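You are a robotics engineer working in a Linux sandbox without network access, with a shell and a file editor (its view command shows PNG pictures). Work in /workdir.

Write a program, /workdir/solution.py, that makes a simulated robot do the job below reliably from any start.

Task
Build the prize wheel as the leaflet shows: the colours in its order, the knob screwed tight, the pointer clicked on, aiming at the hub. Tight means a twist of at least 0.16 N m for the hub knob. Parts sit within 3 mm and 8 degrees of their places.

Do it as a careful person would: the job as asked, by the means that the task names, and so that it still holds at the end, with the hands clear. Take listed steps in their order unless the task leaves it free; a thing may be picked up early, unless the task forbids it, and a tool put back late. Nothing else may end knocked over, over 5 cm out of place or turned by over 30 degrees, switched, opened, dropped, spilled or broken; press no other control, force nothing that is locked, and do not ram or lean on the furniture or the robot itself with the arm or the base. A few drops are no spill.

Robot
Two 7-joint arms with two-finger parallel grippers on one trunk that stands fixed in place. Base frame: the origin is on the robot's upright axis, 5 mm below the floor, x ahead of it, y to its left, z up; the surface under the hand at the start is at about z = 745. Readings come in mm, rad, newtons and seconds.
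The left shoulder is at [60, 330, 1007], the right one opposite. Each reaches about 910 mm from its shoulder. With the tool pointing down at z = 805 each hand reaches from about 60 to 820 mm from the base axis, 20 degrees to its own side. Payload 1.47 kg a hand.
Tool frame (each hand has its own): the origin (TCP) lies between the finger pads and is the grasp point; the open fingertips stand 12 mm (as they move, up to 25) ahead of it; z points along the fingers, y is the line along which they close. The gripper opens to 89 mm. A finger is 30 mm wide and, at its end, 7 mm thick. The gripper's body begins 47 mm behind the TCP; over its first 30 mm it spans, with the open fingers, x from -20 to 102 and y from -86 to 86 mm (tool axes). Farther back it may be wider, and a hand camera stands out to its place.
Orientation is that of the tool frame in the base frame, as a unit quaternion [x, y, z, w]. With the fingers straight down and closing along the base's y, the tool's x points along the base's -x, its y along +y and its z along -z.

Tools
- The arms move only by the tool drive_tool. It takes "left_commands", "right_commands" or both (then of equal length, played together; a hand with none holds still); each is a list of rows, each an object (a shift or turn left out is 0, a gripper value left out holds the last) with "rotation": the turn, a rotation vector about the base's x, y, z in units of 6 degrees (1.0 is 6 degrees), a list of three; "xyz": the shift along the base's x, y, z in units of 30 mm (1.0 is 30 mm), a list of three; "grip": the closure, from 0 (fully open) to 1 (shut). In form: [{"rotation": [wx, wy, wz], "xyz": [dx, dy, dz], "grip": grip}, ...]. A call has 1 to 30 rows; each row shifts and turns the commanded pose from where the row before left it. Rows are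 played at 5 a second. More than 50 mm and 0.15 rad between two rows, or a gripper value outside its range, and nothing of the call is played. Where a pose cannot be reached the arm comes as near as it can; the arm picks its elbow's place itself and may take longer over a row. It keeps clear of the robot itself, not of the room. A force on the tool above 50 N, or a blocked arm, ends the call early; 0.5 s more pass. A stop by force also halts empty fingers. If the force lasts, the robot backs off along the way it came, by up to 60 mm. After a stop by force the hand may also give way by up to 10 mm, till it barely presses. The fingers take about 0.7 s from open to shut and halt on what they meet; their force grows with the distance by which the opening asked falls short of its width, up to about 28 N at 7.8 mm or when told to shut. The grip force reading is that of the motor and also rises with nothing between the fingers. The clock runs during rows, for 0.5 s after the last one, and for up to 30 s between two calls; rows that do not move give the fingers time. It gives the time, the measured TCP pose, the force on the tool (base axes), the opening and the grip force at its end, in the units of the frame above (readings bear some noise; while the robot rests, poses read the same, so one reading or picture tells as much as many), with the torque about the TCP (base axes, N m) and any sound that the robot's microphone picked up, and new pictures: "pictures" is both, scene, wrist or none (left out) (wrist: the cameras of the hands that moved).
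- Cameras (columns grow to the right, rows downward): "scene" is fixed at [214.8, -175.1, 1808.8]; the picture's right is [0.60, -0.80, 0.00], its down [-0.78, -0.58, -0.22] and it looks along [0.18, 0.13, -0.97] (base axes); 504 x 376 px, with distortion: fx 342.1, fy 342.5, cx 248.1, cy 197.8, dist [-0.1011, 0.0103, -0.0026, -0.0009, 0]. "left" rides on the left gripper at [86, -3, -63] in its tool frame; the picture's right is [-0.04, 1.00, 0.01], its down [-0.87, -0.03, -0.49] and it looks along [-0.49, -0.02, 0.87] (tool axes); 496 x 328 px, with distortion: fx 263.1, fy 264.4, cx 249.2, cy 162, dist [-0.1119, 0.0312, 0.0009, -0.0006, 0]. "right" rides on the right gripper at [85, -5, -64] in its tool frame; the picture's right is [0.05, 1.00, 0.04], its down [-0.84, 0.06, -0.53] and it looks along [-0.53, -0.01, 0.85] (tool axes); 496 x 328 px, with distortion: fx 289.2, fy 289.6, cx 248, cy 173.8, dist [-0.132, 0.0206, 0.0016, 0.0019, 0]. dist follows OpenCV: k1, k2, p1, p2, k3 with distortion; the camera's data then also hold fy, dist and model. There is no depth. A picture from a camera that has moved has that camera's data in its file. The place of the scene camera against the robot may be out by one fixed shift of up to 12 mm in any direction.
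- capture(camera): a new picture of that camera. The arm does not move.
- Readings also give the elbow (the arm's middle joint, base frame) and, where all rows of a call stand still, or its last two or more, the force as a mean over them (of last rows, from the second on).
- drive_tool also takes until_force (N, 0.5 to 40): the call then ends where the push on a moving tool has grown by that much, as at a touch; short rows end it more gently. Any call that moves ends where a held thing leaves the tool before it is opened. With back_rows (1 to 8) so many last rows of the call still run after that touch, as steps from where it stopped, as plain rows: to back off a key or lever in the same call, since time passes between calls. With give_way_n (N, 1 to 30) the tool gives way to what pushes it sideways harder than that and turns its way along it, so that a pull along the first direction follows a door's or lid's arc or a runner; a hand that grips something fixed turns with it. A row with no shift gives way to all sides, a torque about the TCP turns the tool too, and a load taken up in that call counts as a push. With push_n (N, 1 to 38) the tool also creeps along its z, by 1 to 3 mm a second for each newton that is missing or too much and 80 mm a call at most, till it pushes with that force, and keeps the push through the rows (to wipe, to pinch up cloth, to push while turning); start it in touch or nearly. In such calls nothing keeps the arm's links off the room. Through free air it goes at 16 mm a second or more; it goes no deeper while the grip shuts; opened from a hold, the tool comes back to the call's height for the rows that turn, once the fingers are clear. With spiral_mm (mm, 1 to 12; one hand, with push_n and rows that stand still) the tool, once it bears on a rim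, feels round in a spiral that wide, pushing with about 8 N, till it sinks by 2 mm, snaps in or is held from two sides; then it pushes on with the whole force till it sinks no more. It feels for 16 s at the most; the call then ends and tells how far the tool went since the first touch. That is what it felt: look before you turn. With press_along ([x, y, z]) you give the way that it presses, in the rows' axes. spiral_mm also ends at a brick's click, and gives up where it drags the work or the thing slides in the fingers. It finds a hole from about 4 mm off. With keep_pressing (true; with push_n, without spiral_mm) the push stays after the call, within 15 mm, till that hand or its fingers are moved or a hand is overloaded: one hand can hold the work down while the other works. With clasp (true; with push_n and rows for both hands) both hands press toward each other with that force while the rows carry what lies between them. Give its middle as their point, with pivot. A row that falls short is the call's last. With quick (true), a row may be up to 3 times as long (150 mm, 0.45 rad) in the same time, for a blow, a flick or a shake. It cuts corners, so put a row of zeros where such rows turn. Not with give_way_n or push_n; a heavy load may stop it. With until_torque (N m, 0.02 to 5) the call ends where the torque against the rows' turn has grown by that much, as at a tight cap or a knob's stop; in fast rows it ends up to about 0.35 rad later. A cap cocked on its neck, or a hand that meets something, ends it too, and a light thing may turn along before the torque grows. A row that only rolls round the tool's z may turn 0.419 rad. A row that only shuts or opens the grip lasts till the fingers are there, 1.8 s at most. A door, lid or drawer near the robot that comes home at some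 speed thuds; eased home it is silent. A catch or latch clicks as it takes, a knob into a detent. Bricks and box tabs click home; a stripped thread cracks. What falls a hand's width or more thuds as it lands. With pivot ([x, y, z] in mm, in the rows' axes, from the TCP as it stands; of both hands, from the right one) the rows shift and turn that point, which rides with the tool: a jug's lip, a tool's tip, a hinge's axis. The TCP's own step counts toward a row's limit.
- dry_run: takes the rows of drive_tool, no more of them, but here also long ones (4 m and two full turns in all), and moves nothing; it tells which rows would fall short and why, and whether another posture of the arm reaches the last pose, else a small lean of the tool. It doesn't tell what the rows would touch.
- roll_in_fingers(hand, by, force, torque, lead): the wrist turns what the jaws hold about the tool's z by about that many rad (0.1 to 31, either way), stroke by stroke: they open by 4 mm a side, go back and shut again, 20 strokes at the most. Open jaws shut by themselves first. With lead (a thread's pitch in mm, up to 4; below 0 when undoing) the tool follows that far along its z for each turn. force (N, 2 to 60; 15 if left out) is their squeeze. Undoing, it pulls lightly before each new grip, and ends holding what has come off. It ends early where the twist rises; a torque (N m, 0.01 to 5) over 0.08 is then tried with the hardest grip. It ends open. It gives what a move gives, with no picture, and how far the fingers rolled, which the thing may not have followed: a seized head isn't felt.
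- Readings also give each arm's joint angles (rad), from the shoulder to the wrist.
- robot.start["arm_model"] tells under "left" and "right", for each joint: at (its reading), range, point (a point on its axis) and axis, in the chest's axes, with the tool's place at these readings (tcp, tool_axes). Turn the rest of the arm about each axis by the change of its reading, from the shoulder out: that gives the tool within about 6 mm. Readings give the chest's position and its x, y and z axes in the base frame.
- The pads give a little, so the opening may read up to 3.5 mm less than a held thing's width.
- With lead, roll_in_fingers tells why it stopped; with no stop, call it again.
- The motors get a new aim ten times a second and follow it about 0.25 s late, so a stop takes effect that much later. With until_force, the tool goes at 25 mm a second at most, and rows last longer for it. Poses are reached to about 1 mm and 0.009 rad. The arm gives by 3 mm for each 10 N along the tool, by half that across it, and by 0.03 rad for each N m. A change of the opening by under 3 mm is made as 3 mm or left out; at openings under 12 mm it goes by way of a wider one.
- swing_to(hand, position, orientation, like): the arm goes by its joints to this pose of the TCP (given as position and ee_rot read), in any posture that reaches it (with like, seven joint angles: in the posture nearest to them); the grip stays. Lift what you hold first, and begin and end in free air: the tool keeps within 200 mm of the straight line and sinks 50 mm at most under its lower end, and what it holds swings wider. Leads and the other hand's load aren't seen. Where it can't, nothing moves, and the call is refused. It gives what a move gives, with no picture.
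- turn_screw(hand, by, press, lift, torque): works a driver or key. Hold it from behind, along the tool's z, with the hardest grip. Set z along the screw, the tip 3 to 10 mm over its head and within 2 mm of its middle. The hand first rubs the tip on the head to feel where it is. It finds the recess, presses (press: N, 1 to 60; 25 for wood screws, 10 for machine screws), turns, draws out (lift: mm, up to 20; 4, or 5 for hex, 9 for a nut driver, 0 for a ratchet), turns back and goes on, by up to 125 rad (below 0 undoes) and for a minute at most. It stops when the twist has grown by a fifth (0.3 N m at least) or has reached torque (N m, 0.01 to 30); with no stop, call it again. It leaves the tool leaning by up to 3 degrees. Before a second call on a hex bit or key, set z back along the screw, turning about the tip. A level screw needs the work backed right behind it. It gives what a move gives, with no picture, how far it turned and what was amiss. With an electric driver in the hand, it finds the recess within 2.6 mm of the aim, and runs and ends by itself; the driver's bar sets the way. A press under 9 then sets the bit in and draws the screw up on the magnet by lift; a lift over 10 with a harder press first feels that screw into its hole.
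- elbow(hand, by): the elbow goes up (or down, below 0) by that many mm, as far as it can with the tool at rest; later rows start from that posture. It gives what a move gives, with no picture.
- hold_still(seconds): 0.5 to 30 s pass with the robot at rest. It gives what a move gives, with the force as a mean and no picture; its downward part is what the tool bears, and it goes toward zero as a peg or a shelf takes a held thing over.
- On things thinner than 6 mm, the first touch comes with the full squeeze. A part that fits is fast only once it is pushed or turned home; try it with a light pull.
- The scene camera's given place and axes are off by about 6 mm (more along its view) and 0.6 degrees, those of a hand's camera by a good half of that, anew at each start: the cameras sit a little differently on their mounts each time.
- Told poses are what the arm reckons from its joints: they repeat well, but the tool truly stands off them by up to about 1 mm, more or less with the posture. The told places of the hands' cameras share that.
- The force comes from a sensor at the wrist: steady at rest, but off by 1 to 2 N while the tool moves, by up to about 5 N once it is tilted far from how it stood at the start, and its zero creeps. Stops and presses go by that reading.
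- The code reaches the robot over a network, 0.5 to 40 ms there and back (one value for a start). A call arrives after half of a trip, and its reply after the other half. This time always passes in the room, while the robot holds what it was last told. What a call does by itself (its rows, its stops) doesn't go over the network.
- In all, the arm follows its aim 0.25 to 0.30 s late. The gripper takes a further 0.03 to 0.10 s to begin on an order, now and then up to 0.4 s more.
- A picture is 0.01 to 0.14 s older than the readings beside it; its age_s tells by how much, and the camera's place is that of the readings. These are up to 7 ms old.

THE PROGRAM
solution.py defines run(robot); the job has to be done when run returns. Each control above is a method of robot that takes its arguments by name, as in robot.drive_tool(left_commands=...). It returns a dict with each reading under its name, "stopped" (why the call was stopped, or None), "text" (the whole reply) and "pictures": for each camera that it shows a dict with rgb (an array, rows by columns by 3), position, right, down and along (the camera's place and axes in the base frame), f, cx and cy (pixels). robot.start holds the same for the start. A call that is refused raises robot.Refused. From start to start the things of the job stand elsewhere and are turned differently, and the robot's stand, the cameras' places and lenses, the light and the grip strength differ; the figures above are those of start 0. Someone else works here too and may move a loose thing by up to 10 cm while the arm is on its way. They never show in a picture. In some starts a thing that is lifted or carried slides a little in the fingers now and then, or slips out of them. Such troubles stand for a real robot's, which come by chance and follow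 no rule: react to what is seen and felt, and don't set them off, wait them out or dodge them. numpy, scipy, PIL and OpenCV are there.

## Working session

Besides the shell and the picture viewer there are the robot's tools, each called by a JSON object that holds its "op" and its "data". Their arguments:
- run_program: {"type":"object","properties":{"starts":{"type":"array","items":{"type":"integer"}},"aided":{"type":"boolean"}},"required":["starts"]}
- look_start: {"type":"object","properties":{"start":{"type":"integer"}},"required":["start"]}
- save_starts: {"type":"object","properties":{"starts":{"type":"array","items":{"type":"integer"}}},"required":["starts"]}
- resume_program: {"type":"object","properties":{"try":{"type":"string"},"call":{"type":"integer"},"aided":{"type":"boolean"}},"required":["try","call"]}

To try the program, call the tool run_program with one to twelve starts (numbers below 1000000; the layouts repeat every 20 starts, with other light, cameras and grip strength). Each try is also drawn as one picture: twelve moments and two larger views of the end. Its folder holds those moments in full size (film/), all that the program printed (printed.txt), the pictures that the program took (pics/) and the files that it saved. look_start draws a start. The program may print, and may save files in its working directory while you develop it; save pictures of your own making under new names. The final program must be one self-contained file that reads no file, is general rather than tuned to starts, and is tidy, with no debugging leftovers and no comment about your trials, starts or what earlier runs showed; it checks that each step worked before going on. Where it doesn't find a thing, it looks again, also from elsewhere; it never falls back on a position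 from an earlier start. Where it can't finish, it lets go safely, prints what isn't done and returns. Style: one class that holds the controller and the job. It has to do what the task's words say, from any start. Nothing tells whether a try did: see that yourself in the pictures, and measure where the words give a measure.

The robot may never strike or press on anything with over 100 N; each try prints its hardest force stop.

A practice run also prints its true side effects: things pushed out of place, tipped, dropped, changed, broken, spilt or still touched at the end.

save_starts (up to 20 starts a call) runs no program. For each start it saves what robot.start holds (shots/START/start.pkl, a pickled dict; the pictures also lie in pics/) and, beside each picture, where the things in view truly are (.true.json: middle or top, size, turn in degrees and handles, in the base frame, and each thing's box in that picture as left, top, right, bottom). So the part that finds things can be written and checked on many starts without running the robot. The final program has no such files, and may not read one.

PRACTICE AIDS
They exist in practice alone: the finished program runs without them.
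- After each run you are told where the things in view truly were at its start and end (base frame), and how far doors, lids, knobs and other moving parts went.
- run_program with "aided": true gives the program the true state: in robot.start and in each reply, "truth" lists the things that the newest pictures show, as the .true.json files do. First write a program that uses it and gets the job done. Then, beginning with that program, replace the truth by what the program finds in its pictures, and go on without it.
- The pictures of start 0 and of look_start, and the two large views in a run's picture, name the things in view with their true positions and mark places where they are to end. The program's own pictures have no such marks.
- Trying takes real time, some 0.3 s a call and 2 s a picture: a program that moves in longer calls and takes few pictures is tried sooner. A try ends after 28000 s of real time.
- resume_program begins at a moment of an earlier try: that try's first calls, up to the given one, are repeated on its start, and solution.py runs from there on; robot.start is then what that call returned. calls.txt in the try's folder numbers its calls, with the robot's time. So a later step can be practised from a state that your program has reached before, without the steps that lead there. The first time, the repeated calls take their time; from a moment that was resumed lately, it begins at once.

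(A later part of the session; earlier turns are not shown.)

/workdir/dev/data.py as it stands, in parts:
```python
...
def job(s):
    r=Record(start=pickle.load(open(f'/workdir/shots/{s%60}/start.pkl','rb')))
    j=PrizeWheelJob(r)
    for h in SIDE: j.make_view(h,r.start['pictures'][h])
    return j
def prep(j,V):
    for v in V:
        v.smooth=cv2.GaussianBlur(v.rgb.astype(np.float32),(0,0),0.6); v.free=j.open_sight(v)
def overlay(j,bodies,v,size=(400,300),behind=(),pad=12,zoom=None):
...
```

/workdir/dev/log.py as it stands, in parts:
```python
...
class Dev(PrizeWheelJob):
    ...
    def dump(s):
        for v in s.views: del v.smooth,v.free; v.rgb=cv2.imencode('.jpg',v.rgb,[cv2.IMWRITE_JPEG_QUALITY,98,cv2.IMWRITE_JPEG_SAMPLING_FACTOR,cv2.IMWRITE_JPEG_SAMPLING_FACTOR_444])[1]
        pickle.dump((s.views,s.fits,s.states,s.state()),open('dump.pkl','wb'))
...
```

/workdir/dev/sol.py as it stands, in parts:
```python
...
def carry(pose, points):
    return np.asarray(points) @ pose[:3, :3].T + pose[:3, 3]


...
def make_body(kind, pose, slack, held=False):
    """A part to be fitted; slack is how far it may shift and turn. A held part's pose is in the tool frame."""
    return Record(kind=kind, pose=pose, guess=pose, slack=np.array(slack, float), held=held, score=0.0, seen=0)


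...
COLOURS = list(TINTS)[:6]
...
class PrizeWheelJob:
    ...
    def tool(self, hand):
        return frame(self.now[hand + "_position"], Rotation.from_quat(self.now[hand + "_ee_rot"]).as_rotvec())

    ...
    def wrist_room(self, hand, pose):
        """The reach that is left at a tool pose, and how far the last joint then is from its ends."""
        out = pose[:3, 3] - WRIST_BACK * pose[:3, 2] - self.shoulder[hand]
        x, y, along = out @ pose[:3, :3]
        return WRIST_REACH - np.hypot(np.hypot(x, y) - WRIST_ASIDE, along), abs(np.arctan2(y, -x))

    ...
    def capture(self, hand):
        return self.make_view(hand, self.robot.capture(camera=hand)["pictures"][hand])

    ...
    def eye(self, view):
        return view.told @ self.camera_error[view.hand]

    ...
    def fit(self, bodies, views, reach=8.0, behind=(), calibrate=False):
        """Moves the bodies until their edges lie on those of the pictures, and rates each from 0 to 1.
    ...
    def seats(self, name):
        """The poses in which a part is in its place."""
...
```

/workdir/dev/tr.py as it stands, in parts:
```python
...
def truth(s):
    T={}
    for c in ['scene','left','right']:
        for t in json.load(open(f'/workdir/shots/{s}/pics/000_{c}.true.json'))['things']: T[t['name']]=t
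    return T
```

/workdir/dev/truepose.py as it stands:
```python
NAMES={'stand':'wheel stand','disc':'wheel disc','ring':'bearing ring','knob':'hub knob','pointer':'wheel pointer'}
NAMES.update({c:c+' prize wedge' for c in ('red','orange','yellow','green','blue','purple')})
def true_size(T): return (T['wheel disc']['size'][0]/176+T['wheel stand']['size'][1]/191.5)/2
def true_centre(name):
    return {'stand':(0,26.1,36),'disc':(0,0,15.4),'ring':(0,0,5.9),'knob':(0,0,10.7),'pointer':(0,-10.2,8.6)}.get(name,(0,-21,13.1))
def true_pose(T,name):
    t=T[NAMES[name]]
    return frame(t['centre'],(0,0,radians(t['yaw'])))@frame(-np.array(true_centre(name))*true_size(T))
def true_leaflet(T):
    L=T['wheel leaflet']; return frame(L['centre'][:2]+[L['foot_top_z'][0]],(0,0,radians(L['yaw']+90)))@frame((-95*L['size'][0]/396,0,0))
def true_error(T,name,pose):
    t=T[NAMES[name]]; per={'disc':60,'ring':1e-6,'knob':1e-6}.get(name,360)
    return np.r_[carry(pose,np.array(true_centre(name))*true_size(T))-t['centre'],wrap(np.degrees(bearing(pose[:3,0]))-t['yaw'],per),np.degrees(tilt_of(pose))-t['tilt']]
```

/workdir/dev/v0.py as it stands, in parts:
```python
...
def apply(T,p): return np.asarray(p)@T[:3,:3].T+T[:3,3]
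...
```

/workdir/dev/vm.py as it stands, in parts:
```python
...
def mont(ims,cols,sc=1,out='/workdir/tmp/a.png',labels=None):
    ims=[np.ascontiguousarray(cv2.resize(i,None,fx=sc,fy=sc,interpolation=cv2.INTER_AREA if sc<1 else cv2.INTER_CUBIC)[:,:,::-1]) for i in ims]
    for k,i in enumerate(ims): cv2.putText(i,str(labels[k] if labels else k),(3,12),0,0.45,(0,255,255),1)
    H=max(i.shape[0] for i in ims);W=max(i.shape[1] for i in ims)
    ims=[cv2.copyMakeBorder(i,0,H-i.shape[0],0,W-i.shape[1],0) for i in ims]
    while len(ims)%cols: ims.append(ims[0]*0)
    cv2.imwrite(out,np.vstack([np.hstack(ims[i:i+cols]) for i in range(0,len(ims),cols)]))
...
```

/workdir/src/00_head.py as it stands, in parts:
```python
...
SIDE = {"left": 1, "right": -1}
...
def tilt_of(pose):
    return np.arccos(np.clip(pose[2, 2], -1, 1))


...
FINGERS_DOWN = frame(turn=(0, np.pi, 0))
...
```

```bash
cd /workdir && grep -vE "until_force': (4|8)\}.*\[\]$" runs/014_start12/log.txt | cut -c1-190 | sed -n '5,200p' | grep -vE "^\[[0-9 ]+\] held (ring|disc|knob)"
```

```text
[51 90] == install ring
[55 103] loose ring f2 0.84 tilt 0 [-0.3  0.1  0.1  0.   0. ]
[55 103] take ring lean 0 yaw 105 w 34.0
[71 120]     drive_tool left {'until_force': 5} [481.8, 30.8, 789.1] F [0.0, -0.1, 0.0] M 0.0 w 34.0 ['stopped in row 18 (left hand): FORCE t']
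[77 131] seat ring f5 d [ 0.3  0.3  0.7  1.2  2.8 -0.1] | ring 0.80 n123 [ 0.  -0.5  0.2  0.   3. ] | stand 0.83 n970 [ 0.1 -0.5  0.1 -0.1  0. ]
[81 135] loose ring f6 0.86 tilt 0 [-0.  -0.3  0.3  0.   0. ]
[81 135] take ring lean 0 yaw 267 w 34.0
[92 146]     drive_tool left {'until_force': 5} [481.4, 30.7, 788.4] F [-0.1, -0.1, 0.5] M 0.01 w 33.2 ['stopped in row 18 (left hand): FORCE t']
[98 157] seat ring f9 d [-0.8 -0.5  0.2 -1.   2.6  0.4] | ring 0.88 n114 [ 0.2  0.2 -0.3  0.   2.8] | stand 0.84 n888 [ 0.2 -0.4 -0.  -0.1  0. ]
[98 157] == install disc
[102 162] loose disc f10 0.94 tilt 0 [ 0.2 -0.1 -0.5  0.3  0. ]
[102 162] take disc lean 0 yaw 255 w 32.2
[114 175]     drive_tool left {'until_force': 5} [481.0, 30.5, 812.1] F [-0.1, -0.1, -2.1] M 0.01 w 31.2 ['stopped in row 15 (left hand): FORCE t']
[120 185] seat disc f13 d [-0.3 -0.2 -0.1 -0.2  0.2  0.2] | disc 0.91 n888 [ 0.4  0.3 -0.4  0.   0.3] | stand 0.82 n190 [ 0.1 -0.5 -0.  -0.1  0. ]
[120 185] == install knob
[124 192] loose knob f14 0.80 tilt 25 [-0.  -0.2  0.3 -0.   0.9]
[124 192] take knob lean 0 yaw 318 w 30.1
[127 197]     drive_tool left {'until_force': 4} [653.8, 335.5, 767.5] F [0.8, -2.1, 0.3] M -0.12 w 44.0 ['stopped in row 6 (left hand): FORCE th']
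[137 209]     drive_tool left {'until_force': 5} [482.0, 30.6, 848.7] F [0.0, -0.1, -0.1] M 0.01 w 30.0 ['stopped in row 4 (left hand): FORCE th']
[138 210]     roll_in_fingers left {'hand': 'left', 'by': 25, 'force': 25, 'torque': 0.21, 'lead': 1.25} [481.7, 30.4, 844.6] F [0.2, 0.0, -0.4] M 0.0 w 45.2 ['fingers rolled: 20.42', 'strok
[139 279]     roll_in_fingers left {'hand': 'left', 'by': 25, 'force': 25, 'torque': 0.21, 'lead': 1.25} [481.9, 30.4, 840.7] F [0.3, 0.1, -0.4] M -0.01 w 44.0 ['fingers rolled: 15.533', 'st
[145 355] seat knob f17 d [-0.   0.2  0.5 -0.1 -0.3 -0.2] | knob 0.83 n108 [-0.4  0.5  0.3  0.   0.3] | stand 0.84 n123 [ 0.  -0.6 -0.1 -0.3  0. ] | disc 0.90 n749 [ 0.4  0.4 -0.4 -0.   0.3]
[145 355] == install red
[150 365] loose red f18 0.84 tilt 0 [-0.4 -0.5  0.4 -1.   0. ]
[150 365] take red lean 0 yaw -104 w 12.2
[156 377] held red f19 d [ 0.1 -0.4  0.1  0.1  0.2 -0.4] | wedge 0.89 n137 [ 0.8 -1.2  0.8 -0.8 -0.3] | stand 0.79 n124 [ 0.6 -1.6 -0.  -1.   0. ] | disc 0.85 n290 [ 0.2 -1.  -0.2 -0.6  0.3]
[159 380] held red f20 d [ 0.2 -0.1 -0.2  0.1  0.1 -0. ] | wedge 0.88 n137 [ 0.6 -1.9  0.1 -0.6  0.4] | stand 0.84 n127 [ 0.7 -1.8  0.1 -1.   0. ] | disc 0.81 n246 [ 0.1 -1.2 -0.1 -0.7  0.3]
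[173 394] seat red f21 d [-1.4 -1.2  0.4  0.7 -0.6 -0. ] | wedge 0.68 n276 [-2.  -2.9  1.2 -0.7  0.6] | stand 0.71 n174 [ 0.6 -2.   0.3 -0.9  0. ] | disc 0.69 n672 [ 0.4 -1.1 -0.6 -0.8  0.3]
[177 400] loose red f22 0.81 tilt 0 [-0.3 -1.2  1.2 -0.6  0. ]
[177 400] take red lean 0 yaw -109 w 12.2
[185 410] held red f23 d [-0.4 -0.5  0.1  0.  -0.3 -0.5] | wedge 0.87 n108 [ 0.1 -1.1  0.4 -1.1 -0.2] | stand 0.84 n153 [ 0.  -1.8  0.4 -0.8  0. ] | disc 0.82 n218 [ 0.3 -0.6  0.1 -0.5  0.3]
[193 417] held red f24 d [ 0.4  0.2  0.1 -0.1  0.1 -0.1] | wedge 0.88 n109 [-0.1 -1.   0.6 -0.5  0.4] | stand 0.82 n159 [-0.1 -1.7  0.8 -0.9  0. ] | disc 0.81 n171 [ 0.2 -0.6  0.4 -0.7  0.3]
[201 425] seat red f25 d [ 0.1 -0.2  0.1  0.4 -0.6 -0.2] | wedge 0.66 n301 [ 0.4 -1.1  1.4 -0.9  0.5] | stand 0.66 n228 [ 0.2 -2.8  1.  -0.7  0. ] | disc 0.72 n720 [ 0.2 -1.2 -0.2 -0.5  0.3]
[201 425] == install yellow
[205 432] loose yellow f26 0.82 tilt 0 [-0.9 -1.  -0.2 -0.7  0. ]
[205 432] take yellow lean 0 yaw -72 w 12.2
[212 444] held yellow f27 d [-0.2 -0.5 -0.4  0.2 -0.   0.2] | wedge 0.87 n123 [-0.3 -1.1 -0.2 -0.7 -0.3] | stand 0.73 n26 [ 0.1 -1.   1.  -0.2  0. ] | disc 0.84 n227 [-0.6 -0.7 -0.3 -0.3  0.
[214 445] held yellow f28 d [-0.  -0.4 -0.5  0.2 -0.1  0.1] | wedge 0.88 n122 [-0.9 -1.2 -0.4 -0.3  0.5] | stand 0.73 n29 [-0.3 -2.   1.  -0.6  0. ] | disc 0.84 n191 [-0.5 -1.  -0.1 -0.4  0.
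[222 453] seat yellow f29 d [ 0.5 -0.5 -1.9 -0.5  0.4 -0.1] | wedge 0.82 n250 [-0.7 -1.6 -0.8 -0.6  0.9] | stand 0.67 n169 [-0.4 -2.   0.7 -0.6  0. ] | disc 0.81 n647 [-0.5 -1.  -0.5 -0.4  0
[222 453] == install purple
[226 459] loose purple f30 0.85 tilt 0 [-1.  -1.4 -1.1 -1.   0. ]
[226 459] take purple lean 0 yaw -41 w 12.2
[239 476] held purple f31 d [ 0.5 -0.7 -0.9 -0.   0.7  0.8] | wedge 0.87 n148 [-1.1 -1.4  0.1 -0.1  0.3] | stand 0.00 n0 [-0.4 -2.   0.7 -0.6  0. ] | disc 0.83 n183 [-0.2 -0.6 -0.2 -0.4  0.3
[241 478] held purple f32 d [ 0.2  0.1 -0.1  0.1  0.4  0.3] | wedge 0.84 n138 [-0.9 -0.7  0.3 -0.8  0.7] | stand 0.00 n0 [-0.4 -2.   0.7 -0.6  0. ] | disc 0.86 n154 [-0.1 -0.5 -0.2 -0.4  0.3
[249 486] seat purple f33 d [-1.2 -0.2 -0.9  0.1  0.5  0.2] | wedge 0.83 n244 [-2.1 -0.9  0.4 -1.2  0.7] | stand 0.80 n86 [-0.3 -2.3  0.7 -0.7  0. ] | disc 0.85 n568 [-0.3 -0.9 -0.4 -0.4  0.
[249 486] == install orange
[253 491] loose orange f34 0.84 tilt 0 [-1.5 -1.6 -0.8 -0.5  0. ]
[253 491] take orange lean 0 yaw -21 w 12.2
[266 507] held orange f35 d [-0.6 -0.4 -0.3 -0.3 -0.1 -0.7] | wedge 0.83 n129 [-0.8 -1.  -0.6  0.2  0.2] | stand 0.00 n0 [-0.3 -2.3  0.7 -0.7  0. ] | disc 0.84 n182 [ 0.5 -1.3 -0.2 -0.6  0.3
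[273 513] held orange f36 d [-0.1  0.1 -0.3 -0.2  0.   0. ] | wedge 0.84 n128 [-0.8 -1.6 -0.3  0.5 -0.8] | stand 0.00 n0 [-0.3 -2.3  0.7 -0.7  0. ] | disc 0.84 n162 [ 0.5 -1.  -0.1 -0.6  0.3
[280 520] seat orange f37 d [ 0.1 -0.  -0.8 -1.9 -4.4 -0.1] | wedge 0.75 n286 [-1.6 -1.3 -0.   0.3  4.7] | stand 0.71 n173 [ 1.3 -2.4  0.9  0.5  0. ] | disc 0.68 n547 [ 1.1 -1.8  0.4 -1.1  0
[284 525] loose orange f38 0.66 tilt 1 [-5.6 -1.9  4.5  0.3  1.2]
[284 525] take orange lean 0 yaw -19 w 12.2
[291 535] held orange f39 d [-2.5 -0.3  0.2 -0.1 -0.1 -0.3] | wedge 0.64 n127 [-2.1 -0.3  3.   0.4  0.1] | stand 0.00 n0 [ 1.3 -2.4  0.9  0.5  0. ] | disc 0.78 n185 [-0.3 -1.3  0.4 -1.3 -0.7
[293 536] held orange f40 d [ 0.2 -0.3  0.1 -0.1 -0.4  0.3] | wedge 0.63 n126 [-2.6 -1.3  3.4 -0.3  0.3] | stand 0.00 n0 [ 1.3 -2.4  0.9  0.5  0. ] | disc 0.76 n170 [-0.2 -1.5  0.5 -1.5 -0.7
[295 537]     drive_tool right {'until_force': 4} [474.1, -44.0, 818.9] F [0.1, -0.2, 1.2] M 0.02 w 12.0 ['stopped in row 5 (right hand): FORCE t']
[301 544] seat orange f41 d [ 2.5 -0.1 -2.3 -0.7 -3.1  0.5] | wedge 0.77 n283 [-0.7 -1.1 -0.6 -0.9  3. ] | stand 0.73 n169 [ 1.  -2.6  1.1  0.   0. ] | disc 0.68 n513 [ 0.  -2.1  0.6 -0.7  0
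[305 550] loose orange f42 0.74 tilt 2 [-2.7 -1.1  2.4  0.2  1.5]
[305 550] take orange lean 0 yaw -18 w 12.2
[311 559] held orange f43 d [-1.2 -0.4  0.5  0.1 -0.1 -0.2] | wedge 0.76 n127 [-1.2 -1.2  0.9 -0.7 -1.6] | stand 0.00 n0 [ 1.  -2.6  1.1  0.   0. ] | disc 0.83 n179 [-0.4 -1.   0.4 -0.9 -0.7
[313 560] held orange f44 d [ 0.1 -0.1  0.3 -0.1 -0.2  0. ] | wedge 0.79 n127 [-0.7 -1.   0.7 -0.8 -1.8] | stand 0.00 n0 [ 1.  -2.6  1.1  0.   0. ] | disc 0.80 n169 [-0.2 -1.1  0.3 -1.1 -0.7
[321 568] seat orange f45 d [ 0.1 -0.2 -1.8 -0.  -0.5 -0.2] | wedge 0.84 n284 [-1.  -2.  -0.  -0.3  0.3] | stand 0.78 n174 [ 0.2 -2.7  1.2 -0.4  0. ] | disc 0.80 n525 [-0.6 -1.9 -0.2 -1.   0
[321 568] == install green
[325 573] loose green f46 0.88 tilt 0 [-1.6 -1.  -0.8 -0.5  0. ]
[325 573] take green lean 0 yaw -41 w 12.2
[336 592] held green f47 d [-0.5 -0.9 -1.1  0.1  0.1  0. ] | wedge 0.86 n140 [ 0.6  0.  -0.2  0.1 -0.9] | stand 0.00 n0 [ 0.2 -2.7  1.2 -0.4  0. ] | disc 0.84 n171 [-0.1 -1.4 -0.2 -1.   0.3]
[344 599] held green f48 d [-0.2  0.7  0.2  0.2 -0.7 -0. ] | wedge 0.86 n141 [ 0.4 -0.7 -0.4  0.1 -0.2] | stand 0.00 n0 [ 0.2 -2.7  1.2 -0.4  0. ] | disc 0.84 n145 [ 0.2 -1.9 -0.3 -1.   0.3]
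[357 612] seat green f49 d [ 1.3 -1.5  1.   0.1  1.1  0.1] | wedge 0.64 n291 [ 1.6 -2.4  2.  -0.9  1.3] | stand 0.85 n131 [ 0.8 -3.3  1.1 -0.8  0. ] | disc 0.84 n523 [ 0.1 -1.  -0.1 -1.1  0.
[357 612] == install blue
[361 617] loose blue f50 0.76 tilt 0 [-0.1 -1.2  0.  -0.7  0. ]
[361 617] take blue lean 0 yaw -284 w 12.2
[371 634] held blue f51 d [-0.5 -0.3 -0.1 -0.1 -0.3  0. ] | wedge 0.79 n131 [-0.7 -0.9 -0.1 -0.4  0.4] | stand 0.73 n103 [-1.1 -2.2  1.1 -1.   0. ] | disc 0.75 n164 [-1.3 -0.9 -0.  -0.9  0.3
[378 640] held blue f52 d [ 0.1 -0.1  0.1 -0.2  0.3 -0.4] | wedge 0.84 n135 [-0.6 -1.2 -0.2 -0.6  0.3] | stand 0.75 n93 [-1.2 -2.1  1.  -1.   0. ] | disc 0.77 n174 [-1.2 -0.9  0.2 -1.   0.3]
[386 649] seat blue f53 d [-0.4  0.7  2.5 -1.   0.3 -0.4] | wedge 0.62 n307 [-0.9 -0.3  4.1 -1.4  1.3] | stand 0.73 n154 [-1.  -2.4  0.7 -0.7  0. ] | disc 0.78 n558 [-1.6 -0.9 -0.2 -0.8  0.3
[390 653] loose blue f54 0.85 tilt 0 [-1.  -2.   0.4 -0.4  0. ]
[390 653] take blue lean 0 yaw -2 w 12.2
[397 662] held blue f55 d [-0.7 -0.3  0.3 -0.1  0.1 -0.4] | wedge 0.86 n94 [-0.3 -1.9 -0.6  0.5  0.4] | stand 0.84 n105 [-1.  -2.9  0.5 -0.7  0. ] | disc 0.79 n167 [-1.4 -1.5 -0.4 -0.6  0.3]
[405 669] held blue f56 d [-0.2 -0.1  0.3  0.1  0.1  0.5] | wedge 0.85 n92 [-0.3 -1.3 -0.3 -0.1  0.5] | stand 0.78 n89 [-0.8 -2.9  0.4 -0.9  0. ] | disc 0.79 n130 [-1.2 -1.6 -0.7 -0.4  0.3]
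[414 678] seat blue f57 d [-0.9 -0.2  0.4  2.1 -1.9  0.5] | wedge 0.77 n294 [-1.  -1.8  1.2  0.1  2.5] | stand 0.78 n181 [ 2.8 -2.9  0.4  1.8  0. ] | disc 0.77 n463 [-1.4 -1.6 -0.9 -0.5  0.3
[414 678] == install pointer
[419 689] loose pointer f58 0.76 tilt 0 [-0.3 -0.   0.8  0.2  0. ]
[419 689] take pointer lean 0 yaw 163 w 18.0
[423 697] SETBACK RuntimeError: the fingers shut to 0.0 mm, which is not the pointer
[432 706] loose pointer f59 0.79 tilt 0 [-0.1 -0.3  0.7  0.1  0. ]
[432 706] take pointer lean 0 yaw 145 w 18.0
[444 726] held pointer f60 d [-0.3 -0.   0.1 -0.   0.5  0.3] | pointer 0.82 n55 [-0.5 -0.8  0.1 -0.3  0.7] | stand 0.78 n151 [ 1.4 -1.1  0.1  0.6  0. ] | disc 0.79 n134 [-0.2  0.5 -0.4 -0.3 
[452 733] held pointer f61 d [-0.3 -0.  -0.  -0.   0.2 -0.2] | pointer 0.82 n56 [-0.1 -0.5 -0.   0.4 -0.9] | stand 0.81 n127 [ 0.9 -1.2  0.1  0.1  0. ] | disc 0.75 n88 [-0.1  0.8 -0.2 -0.   
[453 733]     drive_tool left {'until_force': 5} [488.4, 144.1, 819.7] F [0.0, 0.2, 0.4] M 0.0 w 18.1 ['stopped in row 6 (left hand): FORCE th']
[454 735]     drive_tool left {'until_force': 18} [488.6, 144.0, 819.7] F [0.0, 0.2, 0.7] M -0.01 w 18.1 ['stopped in row 4 (left hand): FORCE th']
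[459 741]     drive_tool left {'until_force': 40} [489.4, 143.4, 832.2] F [-12.3, 6.3, 30.1] M -0.03 w 0.0 ['heard: snap']
[465 750] seat pointer f62 d [0.1 0.8 0.5 0.1 0.7 0. ] | pointer 0.73 n219 [-0.1  0.4  0.3  0.1  0.7] | stand 0.78 n128 [ 0.7 -0.2  0.4  0.   0. ] | disc 0.80 n530 [-0.2  0.9  0.3 -0.2  0.3]
```

```bash
cd /workdir && cat > dev/dump.py <<'EOF'
from data import *
def load(d):
    views,fits,states,state=pickle.load(open(f'/workdir/runs/{d}/dump.pkl','rb'))
    s=int(d.split('start')[1]); j=job(s%20); j.__dict__.update(pickle.loads(state))
    for v in views: v.rgb=cv2.imdecode(v.rgb,1)
    return j,views,fits,states
def show_fit(j,V,f,zoom=0,size=(480,360),pad=25):
    vs=[V[i] for i in f.views]; prep(j,vs)
    return [overlay(j,f.bodies,v,size,f.behind,pad,zoom) for v in vs]
EOF
cat dev/vm.py; cat > tmp/a1.py <<'EOF'
from dump import *
j,V,F,S=load('014_start12')
ims=[]
for k in (21,37,53): ims+=show_fit(j,V,F[k])
mont(ims,2)
for k in (58,59): print(V[F[k].views[-1]].truth['wheel pointer']['centre'])
for h in SIDE: print(h,[ (a['range']) for a in j.robot.start['arm_model'][h]['joints']] if 'joints' in j.robot.start['arm_model'][h] else j.robot.start['arm_model'][h])
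EOF
./py tmp/a1.py; grep "joint 4" runs/014_start3/log.txt | head -2; grep -n "== install pointer" -A60 runs/014_start2/log.txt | cut -c1-420
```

```text
import sys,pickle,cv2,numpy as np
def mont(ims,cols,sc=1,out='/workdir/tmp/a.png',labels=None):
    ims=[np.ascontiguousarray(cv2.resize(i,None,fx=sc,fy=sc,interpolation=cv2.INTER_AREA if sc<1 else cv2.INTER_CUBIC)[:,:,::-1]) for i in ims]
    for k,i in enumerate(ims): cv2.putText(i,str(labels[k] if labels else k),(3,12),0,0.45,(0,255,255),1)
    H=max(i.shape[0] for i in ims);W=max(i.shape[1] for i in ims)
    ims=[cv2.copyMakeBorder(i,0,H-i.shape[0],0,W-i.shape[1],0) for i in ims]
    while len(ims)%cols: ims.append(ims[0]*0)
    cv2.imwrite(out,np.vstack([np.hstack(ims[i:i+cols]) for i in range(0,len(ims),cols)]))
if __name__=='__main__':
    V=pickle.load(open(sys.argv[1],'rb')); idx=eval(sys.argv[2])
    mont([V[i].rgb[::-1,::-1] for i in idx],int(sys.argv[3]),float(sys.argv[4]),labels=list(idx))
[569.0, 243.0, 752.0]
[506.0, 288.0, 752.0]
left {'at': [1.24669, -0.49532, -0.74683, 2.20767, -0.33929, 1.32523, -2.49268], 'range': [[-3.05433, 3.05433], [-2.02458, 2.05949], [-3.05433, 3.05433], [-0.05236, 3.15905], [-3.05433, 3.05433], [-1.65806, 3.10669], [-3.05433, 3.05433]], 'point': [[60.0, 330.0, 0.0], [60.0, 330.0, 0.0], [15.7, 462.0, 257.8], [60.3, 441.2, 276.1], [354.7, 250.3, 263.9], [354.7, 250.3, 263.9], [415.3, 204.4, 166.9]], 'axis': [[0.0, 0.0, -1.0], [0.948, 0.3184, 0.0], [0.1513, -0.4506, -0.8798], [0.5053, 0.8002, -0.3229], [-0.773, 0.5861, 0.2427], [0.6041, 0.7969, -0.0001], [-0.0002, 0.0003, 1.0]], 'slides': [False, False, False, False, False, False, False], 'tcp': [415.4, 204.4, 17.1], 'tool_axes': [[-1.0, -0.0002, -0.0002], [-0.0002, 1.0, -0.0003], [0.0002, -0.0003, -1.0]]}
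right {'at': [0.39881, -0.07173, 0.03037, 2.03732, 0.00611, 1.17722, -2.70578], 'range': [[-3.05433, 3.05433], [-2.02458, 2.05949], [-3.05433, 3.05433], [-0.05236, 3.15905], [-3.05433, 3.05433], [-1.65806, 3.10669], [-3.05433, 3.05433]], 'point': [[60.0, -330.0, 0.0], [60.0, -330.0, 0.0], [40.6, -338.2, 292.2], [88.3, -316.4, 296.0], [402.9, -172.5, 235.8], [402.9, -172.5, 235.8], [471.9, -140.8, 138.7]], 'axis': [[0.0, 0.0, 1.0], [-0.3883, 0.9215, 0.0], [-0.0661, -0.0278, 0.9974], [-0.416, 0.9093, -0.0022], [0.8398, 0.3833, -0.3846], [-0.4139, 0.9103, 0.0034], [-0.0025, 0.0026, -1.0]], 'slides': [False, False, False, False, False, False, False], 'tcp': [471.5, -140.4, -11.1], 'tool_axes': [[-1.0, 0.009, 0.0025], [0.009, 1.0, 0.0026], [-0.0025, 0.0026, -1.0]]}
[85 136]     drive_tool left {} [341.2, 341.6, 892.9] F [0.0, 0.7, 0.3] M -0.02 w 88.4 ['left hand out of reach, approached as far as the arm can: row 4 (row 4: joint 4 at its end (1 is at the shoulder); short by 4.0 mm and 0.052 rad)']
[93 144]     drive_tool left {} [339.1, 342.1, 892.6] F [0.2, 0.8, 0.9] M -0.05 w 88.7 ['left hand out of reach, approached as far as the arm can: row 5 (row 5: joint 4 at its end (1 is at the shoulder); short by 13.0 mm and 0.14 rad)']
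118:[363 659] == install pointer
119-[368 669] loose pointer f50 0.85 tilt 91 [-0.4  0.6 -1.6 -5.2  1.5]
120-[368 669] take pointer lean 32 yaw 199 w 19.0
121-[371 676]     drive_tool left {'until_force': 4} [697.6, 200.9, 776.1] F [1.6, 1.5, 1.1] M -0.04 w 33.2 ['stopped in row 7 (left hand): FORCE th']
122-[374 680]     drive_tool left {'until_force': 8} [697.6, 200.8, 789.1] F [1.7, 1.3, 0.8] M -0.06 w 19.6 []
123-[374 681] SET DOWN left [489.3 184.8 767.5]
124-[376 684]     drive_tool left {'until_force': 4} [491.5, 174.0, 786.7] F [1.5, 1.4, 1.4] M -0.04 w 19.6 ['stopped in row 8 (left hand): FORCE th']
125-[382 694] loose pointer f51 0.68 tilt 90 [-18.2  -5.9  -5.   -3.9   0.7]
126-[382 694] take pointer lean 32 yaw 21 w 19.0
127-[387 704]     drive_tool left {'until_force': 4} [473.7, 167.4, 785.6] F [1.6, 0.8, 1.3] M -0.02 w 32.8 ['stopped in row 7 (left hand): FORCE th']
128-[390 708]     drive_tool left {'until_force': 8} [473.8, 167.6, 797.8] F [1.7, 1.2, 0.8] M -0.04 w 19.2 []
129-[392 716]     drive_tool left {} [432.8, -13.5, 941.5] F [2.1, 2.4, 2.7] M 0.16 w 19.2 ['the left wrist leant on something, up to 22 N', 'stops so far: 1', 'stopped in row 4 (left hand): the arm was blocked; the commanded pose is now the measured one']
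130-[392 718] SETBACK RuntimeError: the left hand did not arrive (stopped in row 4 (left hand): the arm was blocked; the commanded pose is now the measured one)
131-[392 718] SET DOWN left [489.3 184.8 758. ]
132-[393 718]     drive_tool left {} [459.4, 183.1, 818.4] F [2.8, 1.8, 6.6] M -0.49 w 19.2 ['stops so far: 2, the hardest at 109 N', 'stopped in row 30 (left hand): the force on the tool passed its limit at 109 N (the readings are from after the stop); the commanded pose is now the m']
133-[394 724]     drive_tool left {} [389.8, 438.0, 1025.7] F [1.0, -0.1, 0.5] M 0.0 w 19.2 ['stops so far: 2, the hardest at 109 N']
```

View /workdir/tmp/a.png

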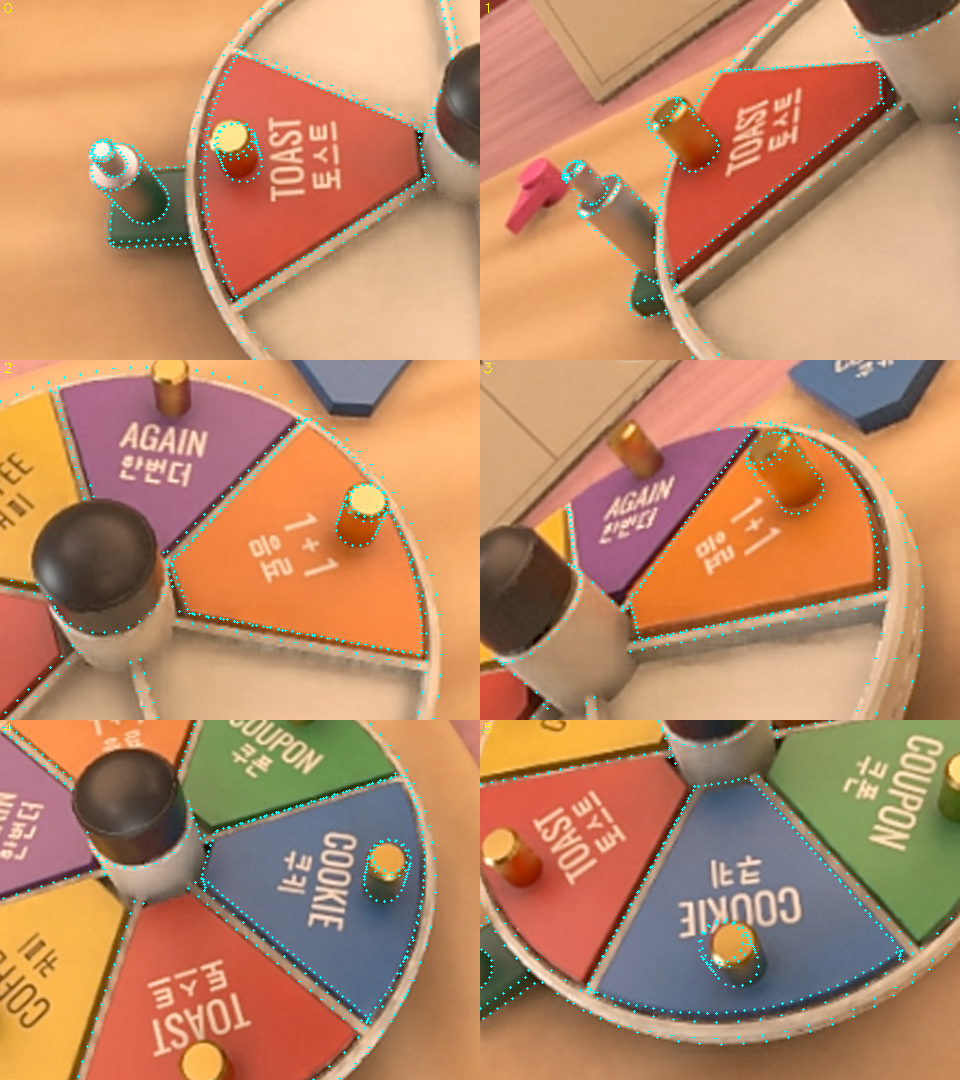

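View /workdir/runs/014_start2/film.png

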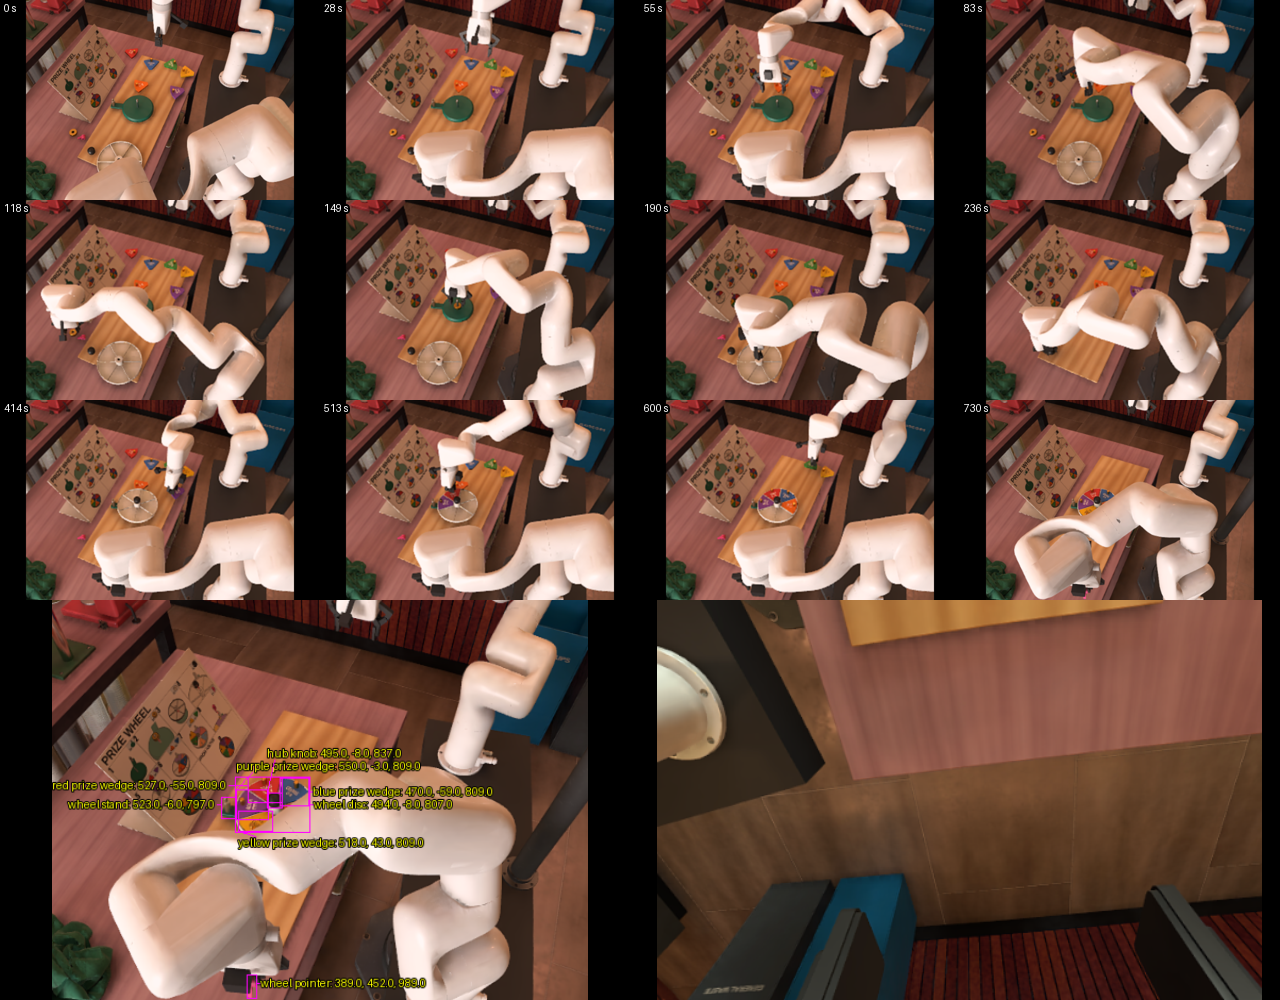

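```bash
cd /workdir && cat runs/014_start2/printed.txt | tail -12; sed -n '372,396p' runs/014_start2/calls.txt | cut -c1-250; ls runs/014_start2/film
```

```text
the ring is not in its place yet
the red is not in its place yet
the red is not in its place yet
the right hand did not arrive (out of reach)
the left hand did not arrive (stopped in row 4 (left hand): the arm was blocked; the commanded pose is now the measured one)
the left hand did not arrive (stopped in row 30 (left hand): the force on the tool passed its limit at 109 N (the readings are from after the stop); the commanded pose is now the measured one); not fitted: pointer
372 678.7 s drive_tool
373 679.9 s drive_tool
374 681.2 s drive_tool
375 684.0 s drive_tool
376 686.0 s drive_tool
377 687.0 s drive_tool
378 688.2 s drive_tool
379 690.4 s drive_tool
380 690.4 s capture
381 694.3 s drive_tool
382 694.3 s capture
383 701.4 s drive_tool
384 702.3 s drive_tool
385 703.3 s drive_tool
386 704.3 s drive_tool
387 706.3 s drive_tool
388 707.2 s drive_tool
389 708.4 s drive_tool
390 709.8 s drive_tool
391 716.4 s drive_tool
392 717.5 s drive_tool
393 724.1 s drive_tool
394 729.7 s drive_tool
00_0s.png
01_28s.png
02_55s.png
03_83s.png
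04_118s.png
05_149s.png
06_190s.png
07_236s.png
08_414s.png
09_513s.png
10_600s.png
11_730s.png
```

```bash
cd /workdir && cat > solution.py <<'EOF'
def run(robot):
    r=robot.start
    for k in r:
        if k not in ('pictures','truth','text','arm_model'): print(k,r[k])
    robot.capture(camera='scene'); robot.capture(camera='left'); robot.capture(camera='right')
EOF
grep -n "out of reach" runs/014_start2/log.txt | cut -c1-350
```

```text
108:[331 618]     drive_tool right {} [283.9, -275.8, 891.5] F [-0.1, -0.6, -0.4] M 0.0 w 88.8 ['right hand out of reach, approached as far as the arm can: row 10 (row 10: joint 4, 7 at its end (1 is at the shoulder); short by 24.0 mm and 0.0 rad)']
109:[331 622] SETBACK RuntimeError: the right hand did not arrive (out of reach)
```

{"op": "resume_program", "data": {"try": "014_start2", "call": 391, "aided": true}}

```text
start 2: the program ran to its end; ended at 716 s after 3 calls; force stops 0; side effects: prize pointer is still touched; picture: runs/015_start2/film.png
truly, at the start (base frame, mm): wheel stand middle [524.0, -6.0, 797.0], turned -84.0 degrees; bearing ring middle [756.0, 190.0, 754.0], turned -177.0 degrees; wheel disc middle [495.0, 277.0, 774.0], turned 135.0 degrees; purple prize wedge middle [326.0, -160.0, 772.0], turned -62.0 degrees; red prize wedge middle [650.0, -392.0, 762.0], turned 81.0 degrees; blue prize wedge middle [506.0, -314.0, 772.0], turned -170.0 degrees; orange prize wedge middle [519.0, -156.0, 772.0], turned -61.0 degrees; green prize wedge middle [400.0, -339.0, 772.0], turned 113.0 degrees; yellow prize wedge middle [297.0, -302.0, 772.0], turned -94.0 degrees; hub knob middle [633.0, 260.0, 769.0], turned 100.0 degrees; wheel pointer middle [709.0, 205.0, 754.0], turned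 23.0 degrees; wheel parts board middle [489.0, -19.0, 752.0], turned -99.0 degrees; wheel leaflet middle [765.0, -93.0, 876.0], turned -97.0 degrees
truly, at the end (base frame, mm): wheel stand middle [523.0, -6.0, 797.0], turned -84.0 degrees; wheel disc middle [494.0, -8.0, 807.0], turned 155.0 degrees; purple prize wedge middle [550.0, -3.0, 809.0], turned -85.0 degrees; red prize wedge middle [527.0, -55.0, 809.0], turned -144.0 degrees; blue prize wedge middle [470.0, -59.0, 809.0], turned 155.0 degrees; orange prize wedge middle [437.0, -14.0, 809.0], turned 95.0 degrees; green prize wedge middle [462.0, 37.0, 809.0], turned 35.0 degrees; yellow prize wedge middle [518.0, 43.0, 809.0], turned -25.0 degrees; hub knob middle [495.0, -8.0, 837.0], turned -74.0 degrees; wheel pointer middle [432.0, 27.0, 963.0], turned -151.0 degrees; wheel parts board middle [489.0, -19.0, 752.0], turned -99.0 degrees; wheel leaflet middle [765.0, -93.0, 876.0], turned -97.0 degrees
stopped None
t 716.4
left_position [435.1, -3.1, 938.5]
left_ee_rot [-0.47, 0.193, 0.067, 0.859]
left_force [2.6, 2.0, 2.8]
left_torque [-0.19, -0.08, 0.25]
left_grip_width 19.2
left_grip_force 27.6
left_joint angles [1.546, 1.414, -0.754, 1.136, -0.834, 2.135, -0.007]
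left_elbow [103.1, 36.0, 1015.0]
right_position [389.9, -439.7, 1026.7]
right_ee_rot [0.765, 0.644, 0.0, 0.001]
right_force [0.1, -0.6, -0.1]
right_torque [0.09, 0.02, -0.02]
right_grip_width 88.8
right_grip_force 0.1
right_joint angles [1.229, -1.168, -0.923, 2.211, -0.85, 1.782, -0.885]
right_elbow [12.9, -585.8, 1150.9]
left joints allow a turn about the tool's z of [3.142, -3.491]
chest position [-0.1, 0.1, 1006.9]
chest axes [[1.0, 0.0, 0.0], [0.0, 1.0, 0.0], [0.0, 0.0, 1.0]]
```

```bash
cd /workdir && cat > tmp/a1.py <<'EOF'
from dump import *
j,V,F,S=load('014_start2')
ims=[]
for k in (50,51): ims+=show_fit(j,V,F[k],size=(400,300),pad=45)
mont(ims,2)
for k in (50,51): print(V[F[k].views[-1]].truth['wheel pointer'], F[k].bodies[0].pose)
EOF
./py tmp/a1.py
```

```text
{'name': 'wheel pointer', 'centre': [709.0, 205.0, 754.0], 'size': [19.0, 42.0, 19.0], 'yaw': 23.0, 'tilt': 89, 'foot_top_z': [738.0, 769.0]} [[  0.28  -0.9    0.33 695.13]
 [  0.09  -0.32  -0.94 210.97]
 [  0.96   0.29  -0.01 755.73]
 [  0.     0.     0.     1.  ]]
{'name': 'wheel pointer', 'centre': [504.0, 177.0, 763.0], 'size': [19.0, 42.0, 19.0], 'yaw': 24.0, 'tilt': 89, 'foot_top_z': [748.0, 779.0]} [[  0.65   0.68   0.35 490.2 ]
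 [  0.24   0.26  -0.94 183.01]
 [ -0.73   0.69   0.01 765.78]
 [  0.     0.     0.     1.  ]]
```

View /workdir/tmp/a.png

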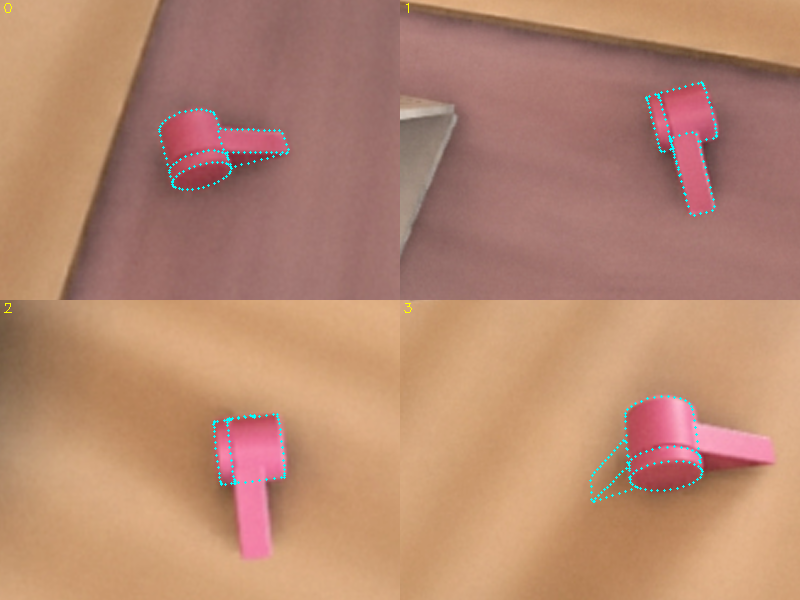

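```bash
cd /workdir
cat > tmp/a1.py <<'EOF'
from dump import *
j=job(3); m=j.robot.start['arm_model']['left']
P=np.array(m['point']); A=np.array(m['axis'])
for q in (-0.052,0.2,0.5,0.8,1.2,2,2.7,3.159):
    w=P[3]+Rotation.from_rotvec(A[3]*(q-m['at'][3])).apply(P[4]-P[3]); print(q,norm(w-P[0]))
for d in ('014_start12','014_start2','014_start3','014_start8'):
    j,V,F,S=load(d); print(d,np.sort([round(648-j.wrist_room(v.hand,v.tool)[0]) for v in V])[:12], np.sort([round(np.degrees(tilt_of(v.tool@FINGERS_DOWN))) for v in V])[-22:])
EOF
./py tmp/a1.py
```

```text
-0.052 632.4033255490617
0.2 645.5660244496066
0.5 647.9761279187119
0.8 635.9336716962089
1.2 597.920173732615
2 453.61390495557237
2.7 269.4474037032131
3.159 134.03247917820931
014_start12 [150 181 206 229 254 256 257 262 263 266 272 272] [20 20 20 20 20 21 21 21 21 22 22 40 40 40 40 40 40 40 40 40 40 40]
014_start2 [165 198 207 222 230 231 236 248 261 263 264 279] [20 20 20 20 20 20 20 20 20 20 21 21 22 22 40 40 40 40 40 40 40 40]
014_start3 [215 242 265 295 295 295 296 296 327 340 344 356] [ 5 10 10 12 12 20 20 20 20 20 20 20 20 20 20 21 21 21 21 22 22 40]
014_start8 [246 348 360 374 382 382 386 388 406 406 423 427] [12 20 20 20 20 20 20 20 20 20 20 20 20 21 21 21 21 22 22 30 40 40]
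```

```bash
cd /workdir && cat > tmp/a1.py <<'EOF'
from dump import *
import sol
np.set_printoptions(precision=1)
for d in ('014_start12','014_start2'):
    j,V,F,S=load(d)
    for k,f in enumerate(F):
        if f.tag!='seat' or f.name not in COLOURS: continue
        vs=[V[i] for i in f.views]; prep(j,vs)
        out=[]
        for slack in (0.2,0.6):
          sol.ARM_SLACK=slack
          for reach in (3,5,8):
            large=[make_body(b.kind,b.guess,b.slack) for b in f.bodies[1:]]
            part=make_body('wedge',f.bodies[0].guess,(3,3,3,.04,.04,.06))
            j.fit(large,vs,8,[part]+f.behind)
            j.poses['disc']=large[1].pose; seat=j.seats(f.name)[0]
            part=make_body('wedge',seat,(3,3,3,.04,.04,.06))
            j.fit([part]+large,vs,reach,f.behind)
            j.poses['disc']=large[1].pose; seat=j.seats(f.name)[0]
            c=j.size*j.shapes['wedge'].corners
            m=carry(part.pose,c)-carry(seat,c)
            out.append('%.2f/%.2f xy%.1f z%.1f'%(part.score,large[1].score,norm(m[:,:2],axis=1).max(),abs(m[:,2]).max()))
        print(k,f.name[:3],[round(np.degrees(np.arccos(-j.eye(v)[2,2]))) for v in vs],' | '.join(out))
EOF
./py tmp/a1.py
```

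```text
21 red [28, 62] 0.81/0.70 xy0.7 z1.2 | 0.76/0.70 xy1.4 z1.1 | 0.67/0.69 xy2.6 z1.3 | 0.78/0.69 xy0.9 z1.1 | 0.69/0.68 xy3.0 z2.1 | 0.68/0.68 xy3.0 z2.2
25 red [28, 20] 0.66/0.72 xy0.7 z1.1 | 0.66/0.73 xy0.7 z1.1 | 0.66/0.73 xy0.7 z1.1 | 0.65/0.70 xy1.1 z2.9 | 0.66/0.70 xy1.1 z3.0 | 0.66/0.70 xy1.1 z3.0
29 yel [28, 44] 0.82/0.81 xy0.7 z1.8 | 0.82/0.81 xy0.7 z1.8 | 0.82/0.81 xy0.7 z1.8 | 0.78/0.79 xy0.6 z1.7 | 0.77/0.78 xy0.6 z1.7 | 0.77/0.78 xy0.6 z1.7
33 pur [28, 43] 0.83/0.85 xy1.0 z0.9 | 0.83/0.85 xy1.0 z0.8 | 0.83/0.85 xy1.0 z0.8 | 0.80/0.83 xy1.1 z0.7 | 0.80/0.83 xy1.1 z0.7 | 0.81/0.83 xy1.1 z0.7
37 ora [28, 59] 0.75/0.68 xy1.5 z0.5 | 0.76/0.68 xy1.9 z0.5 | 0.75/0.68 xy2.5 z4.4 | 0.80/0.78 xy0.9 z1.7 | 0.76/0.77 xy0.6 z1.1 | 0.78/0.78 xy0.9 z2.9
41 ora [28, 59] 0.77/0.72 xy1.7 z1.1 | 0.77/0.72 xy1.8 z1.1 | 0.77/0.71 xy1.8 z1.1 | 0.76/0.71 xy1.7 z1.1 | 0.76/0.72 xy1.8 z1.1 | 0.76/0.72 xy1.9 z4.8
45 ora [27, 60] 0.79/0.80 xy0.8 z1.8 | 0.85/0.80 xy0.7 z1.7 | 0.85/0.80 xy0.7 z1.8 | 0.73/0.78 xy1.1 z1.5 | 0.78/0.77 xy1.1 z1.9 | 0.82/0.77 xy0.8 z2.0
49 gre [28, 37] 0.82/0.84 xy0.4 z0.9 | 0.82/0.84 xy0.3 z1.0 | 0.65/0.84 xy2.5 z1.3 | 0.82/0.84 xy0.4 z0.8 | 0.82/0.85 xy0.4 z0.8 | 0.63/0.84 xy2.6 z1.5
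53 blu [28, 32] 0.77/0.78 xy1.0 z2.7 | 0.66/0.78 xy1.4 z3.4 | 0.64/0.78 xy1.6 z3.9 | 0.66/0.77 xy1.0 z3.1 | 0.63/0.77 xy1.2 z3.4 | 0.62/0.77 xy1.3 z3.6
57 blu [28, 62] 0.76/0.76 xy2.0 z2.4 | 0.76/0.77 xy2.1 z2.4 | 0.76/0.77 xy2.2 z2.6 | 0.74/0.75 xy2.0 z2.4 | 0.75/0.75 xy2.1 z2.4 | 0.56/0.76 xy3.7 z4.2
21 pur [28, 43] 0.82/0.85 xy1.4 z0.6 | 0.82/0.85 xy1.6 z0.8 | 0.82/0.85 xy1.6 z0.9 | 0.82/0.84 xy1.4 z0.6 | 0.81/0.84 xy1.5 z0.9 | 0.81/0.84 xy1.5 z0.8
25 red [28, 31] 0.79/0.81 xy0.8 z1.0 | 0.67/0.81 xy1.4 z2.4 | 0.64/0.83 xy2.6 z4.6 | 0.83/0.79 xy1.0 z1.5 | 0.77/0.78 xy1.2 z0.9 | 0.66/0.79 xy2.3 z4.7
29 red [28, 64] 0.74/0.81 xy2.2 z1.7 | 0.79/0.81 xy2.0 z0.5 | 0.66/0.81 xy2.8 z2.5 | 0.75/0.79 xy2.1 z1.2 | 0.62/0.80 xy3.1 z1.6 | 0.62/0.80 xy3.1 z2.3
33 red [29, 35] 0.80/0.80 xy1.4 z1.9 | 0.80/0.80 xy1.5 z1.9 | 0.71/0.81 xy2.1 z2.7 | 0.78/0.79 xy1.2 z1.8 | 0.79/0.78 xy1.4 z1.8 | 0.74/0.80 xy1.9 z2.4
37 blu [28, 64] 0.79/0.78 xy1.0 z1.4 | 0.80/0.79 xy1.1 z1.5 | 0.77/0.79 xy1.5 z1.3 | 0.80/0.78 xy1.1 z1.5 | 0.79/0.78 xy1.2 z1.5 | 0.77/0.79 xy1.5 z1.3
41 ora [28, 12] 0.82/0.82 xy0.6 z1.2 | 0.87/0.82 xy0.8 z1.7 | 0.86/0.82 xy0.8 z1.7 | 0.81/0.82 xy0.6 z1.2 | 0.86/0.82 xy0.8 z1.8 | 0.85/0.81 xy0.8 z1.8
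45 gre [28, 62] 0.83/0.81 xy0.6 z1.0 | 0.77/0.81 xy2.3 z0.3 | 0.76/0.80 xy2.5 z0.4 | 0.83/0.81 xy0.5 z1.1 | 0.77/0.80 xy2.5 z0.4 | 0.76/0.80 xy2.5 z0.4
49 yel [28, 13] 0.84/0.78 xy0.8 z1.3 | 0.82/0.78 xy1.0 z1.4 | 0.80/0.78 xy1.2 z1.4 | 0.84/0.77 xy0.8 z1.4 | 0.83/0.78 xy0.8 z1.3 | 0.83/0.77 xy0.8 z1.5
```

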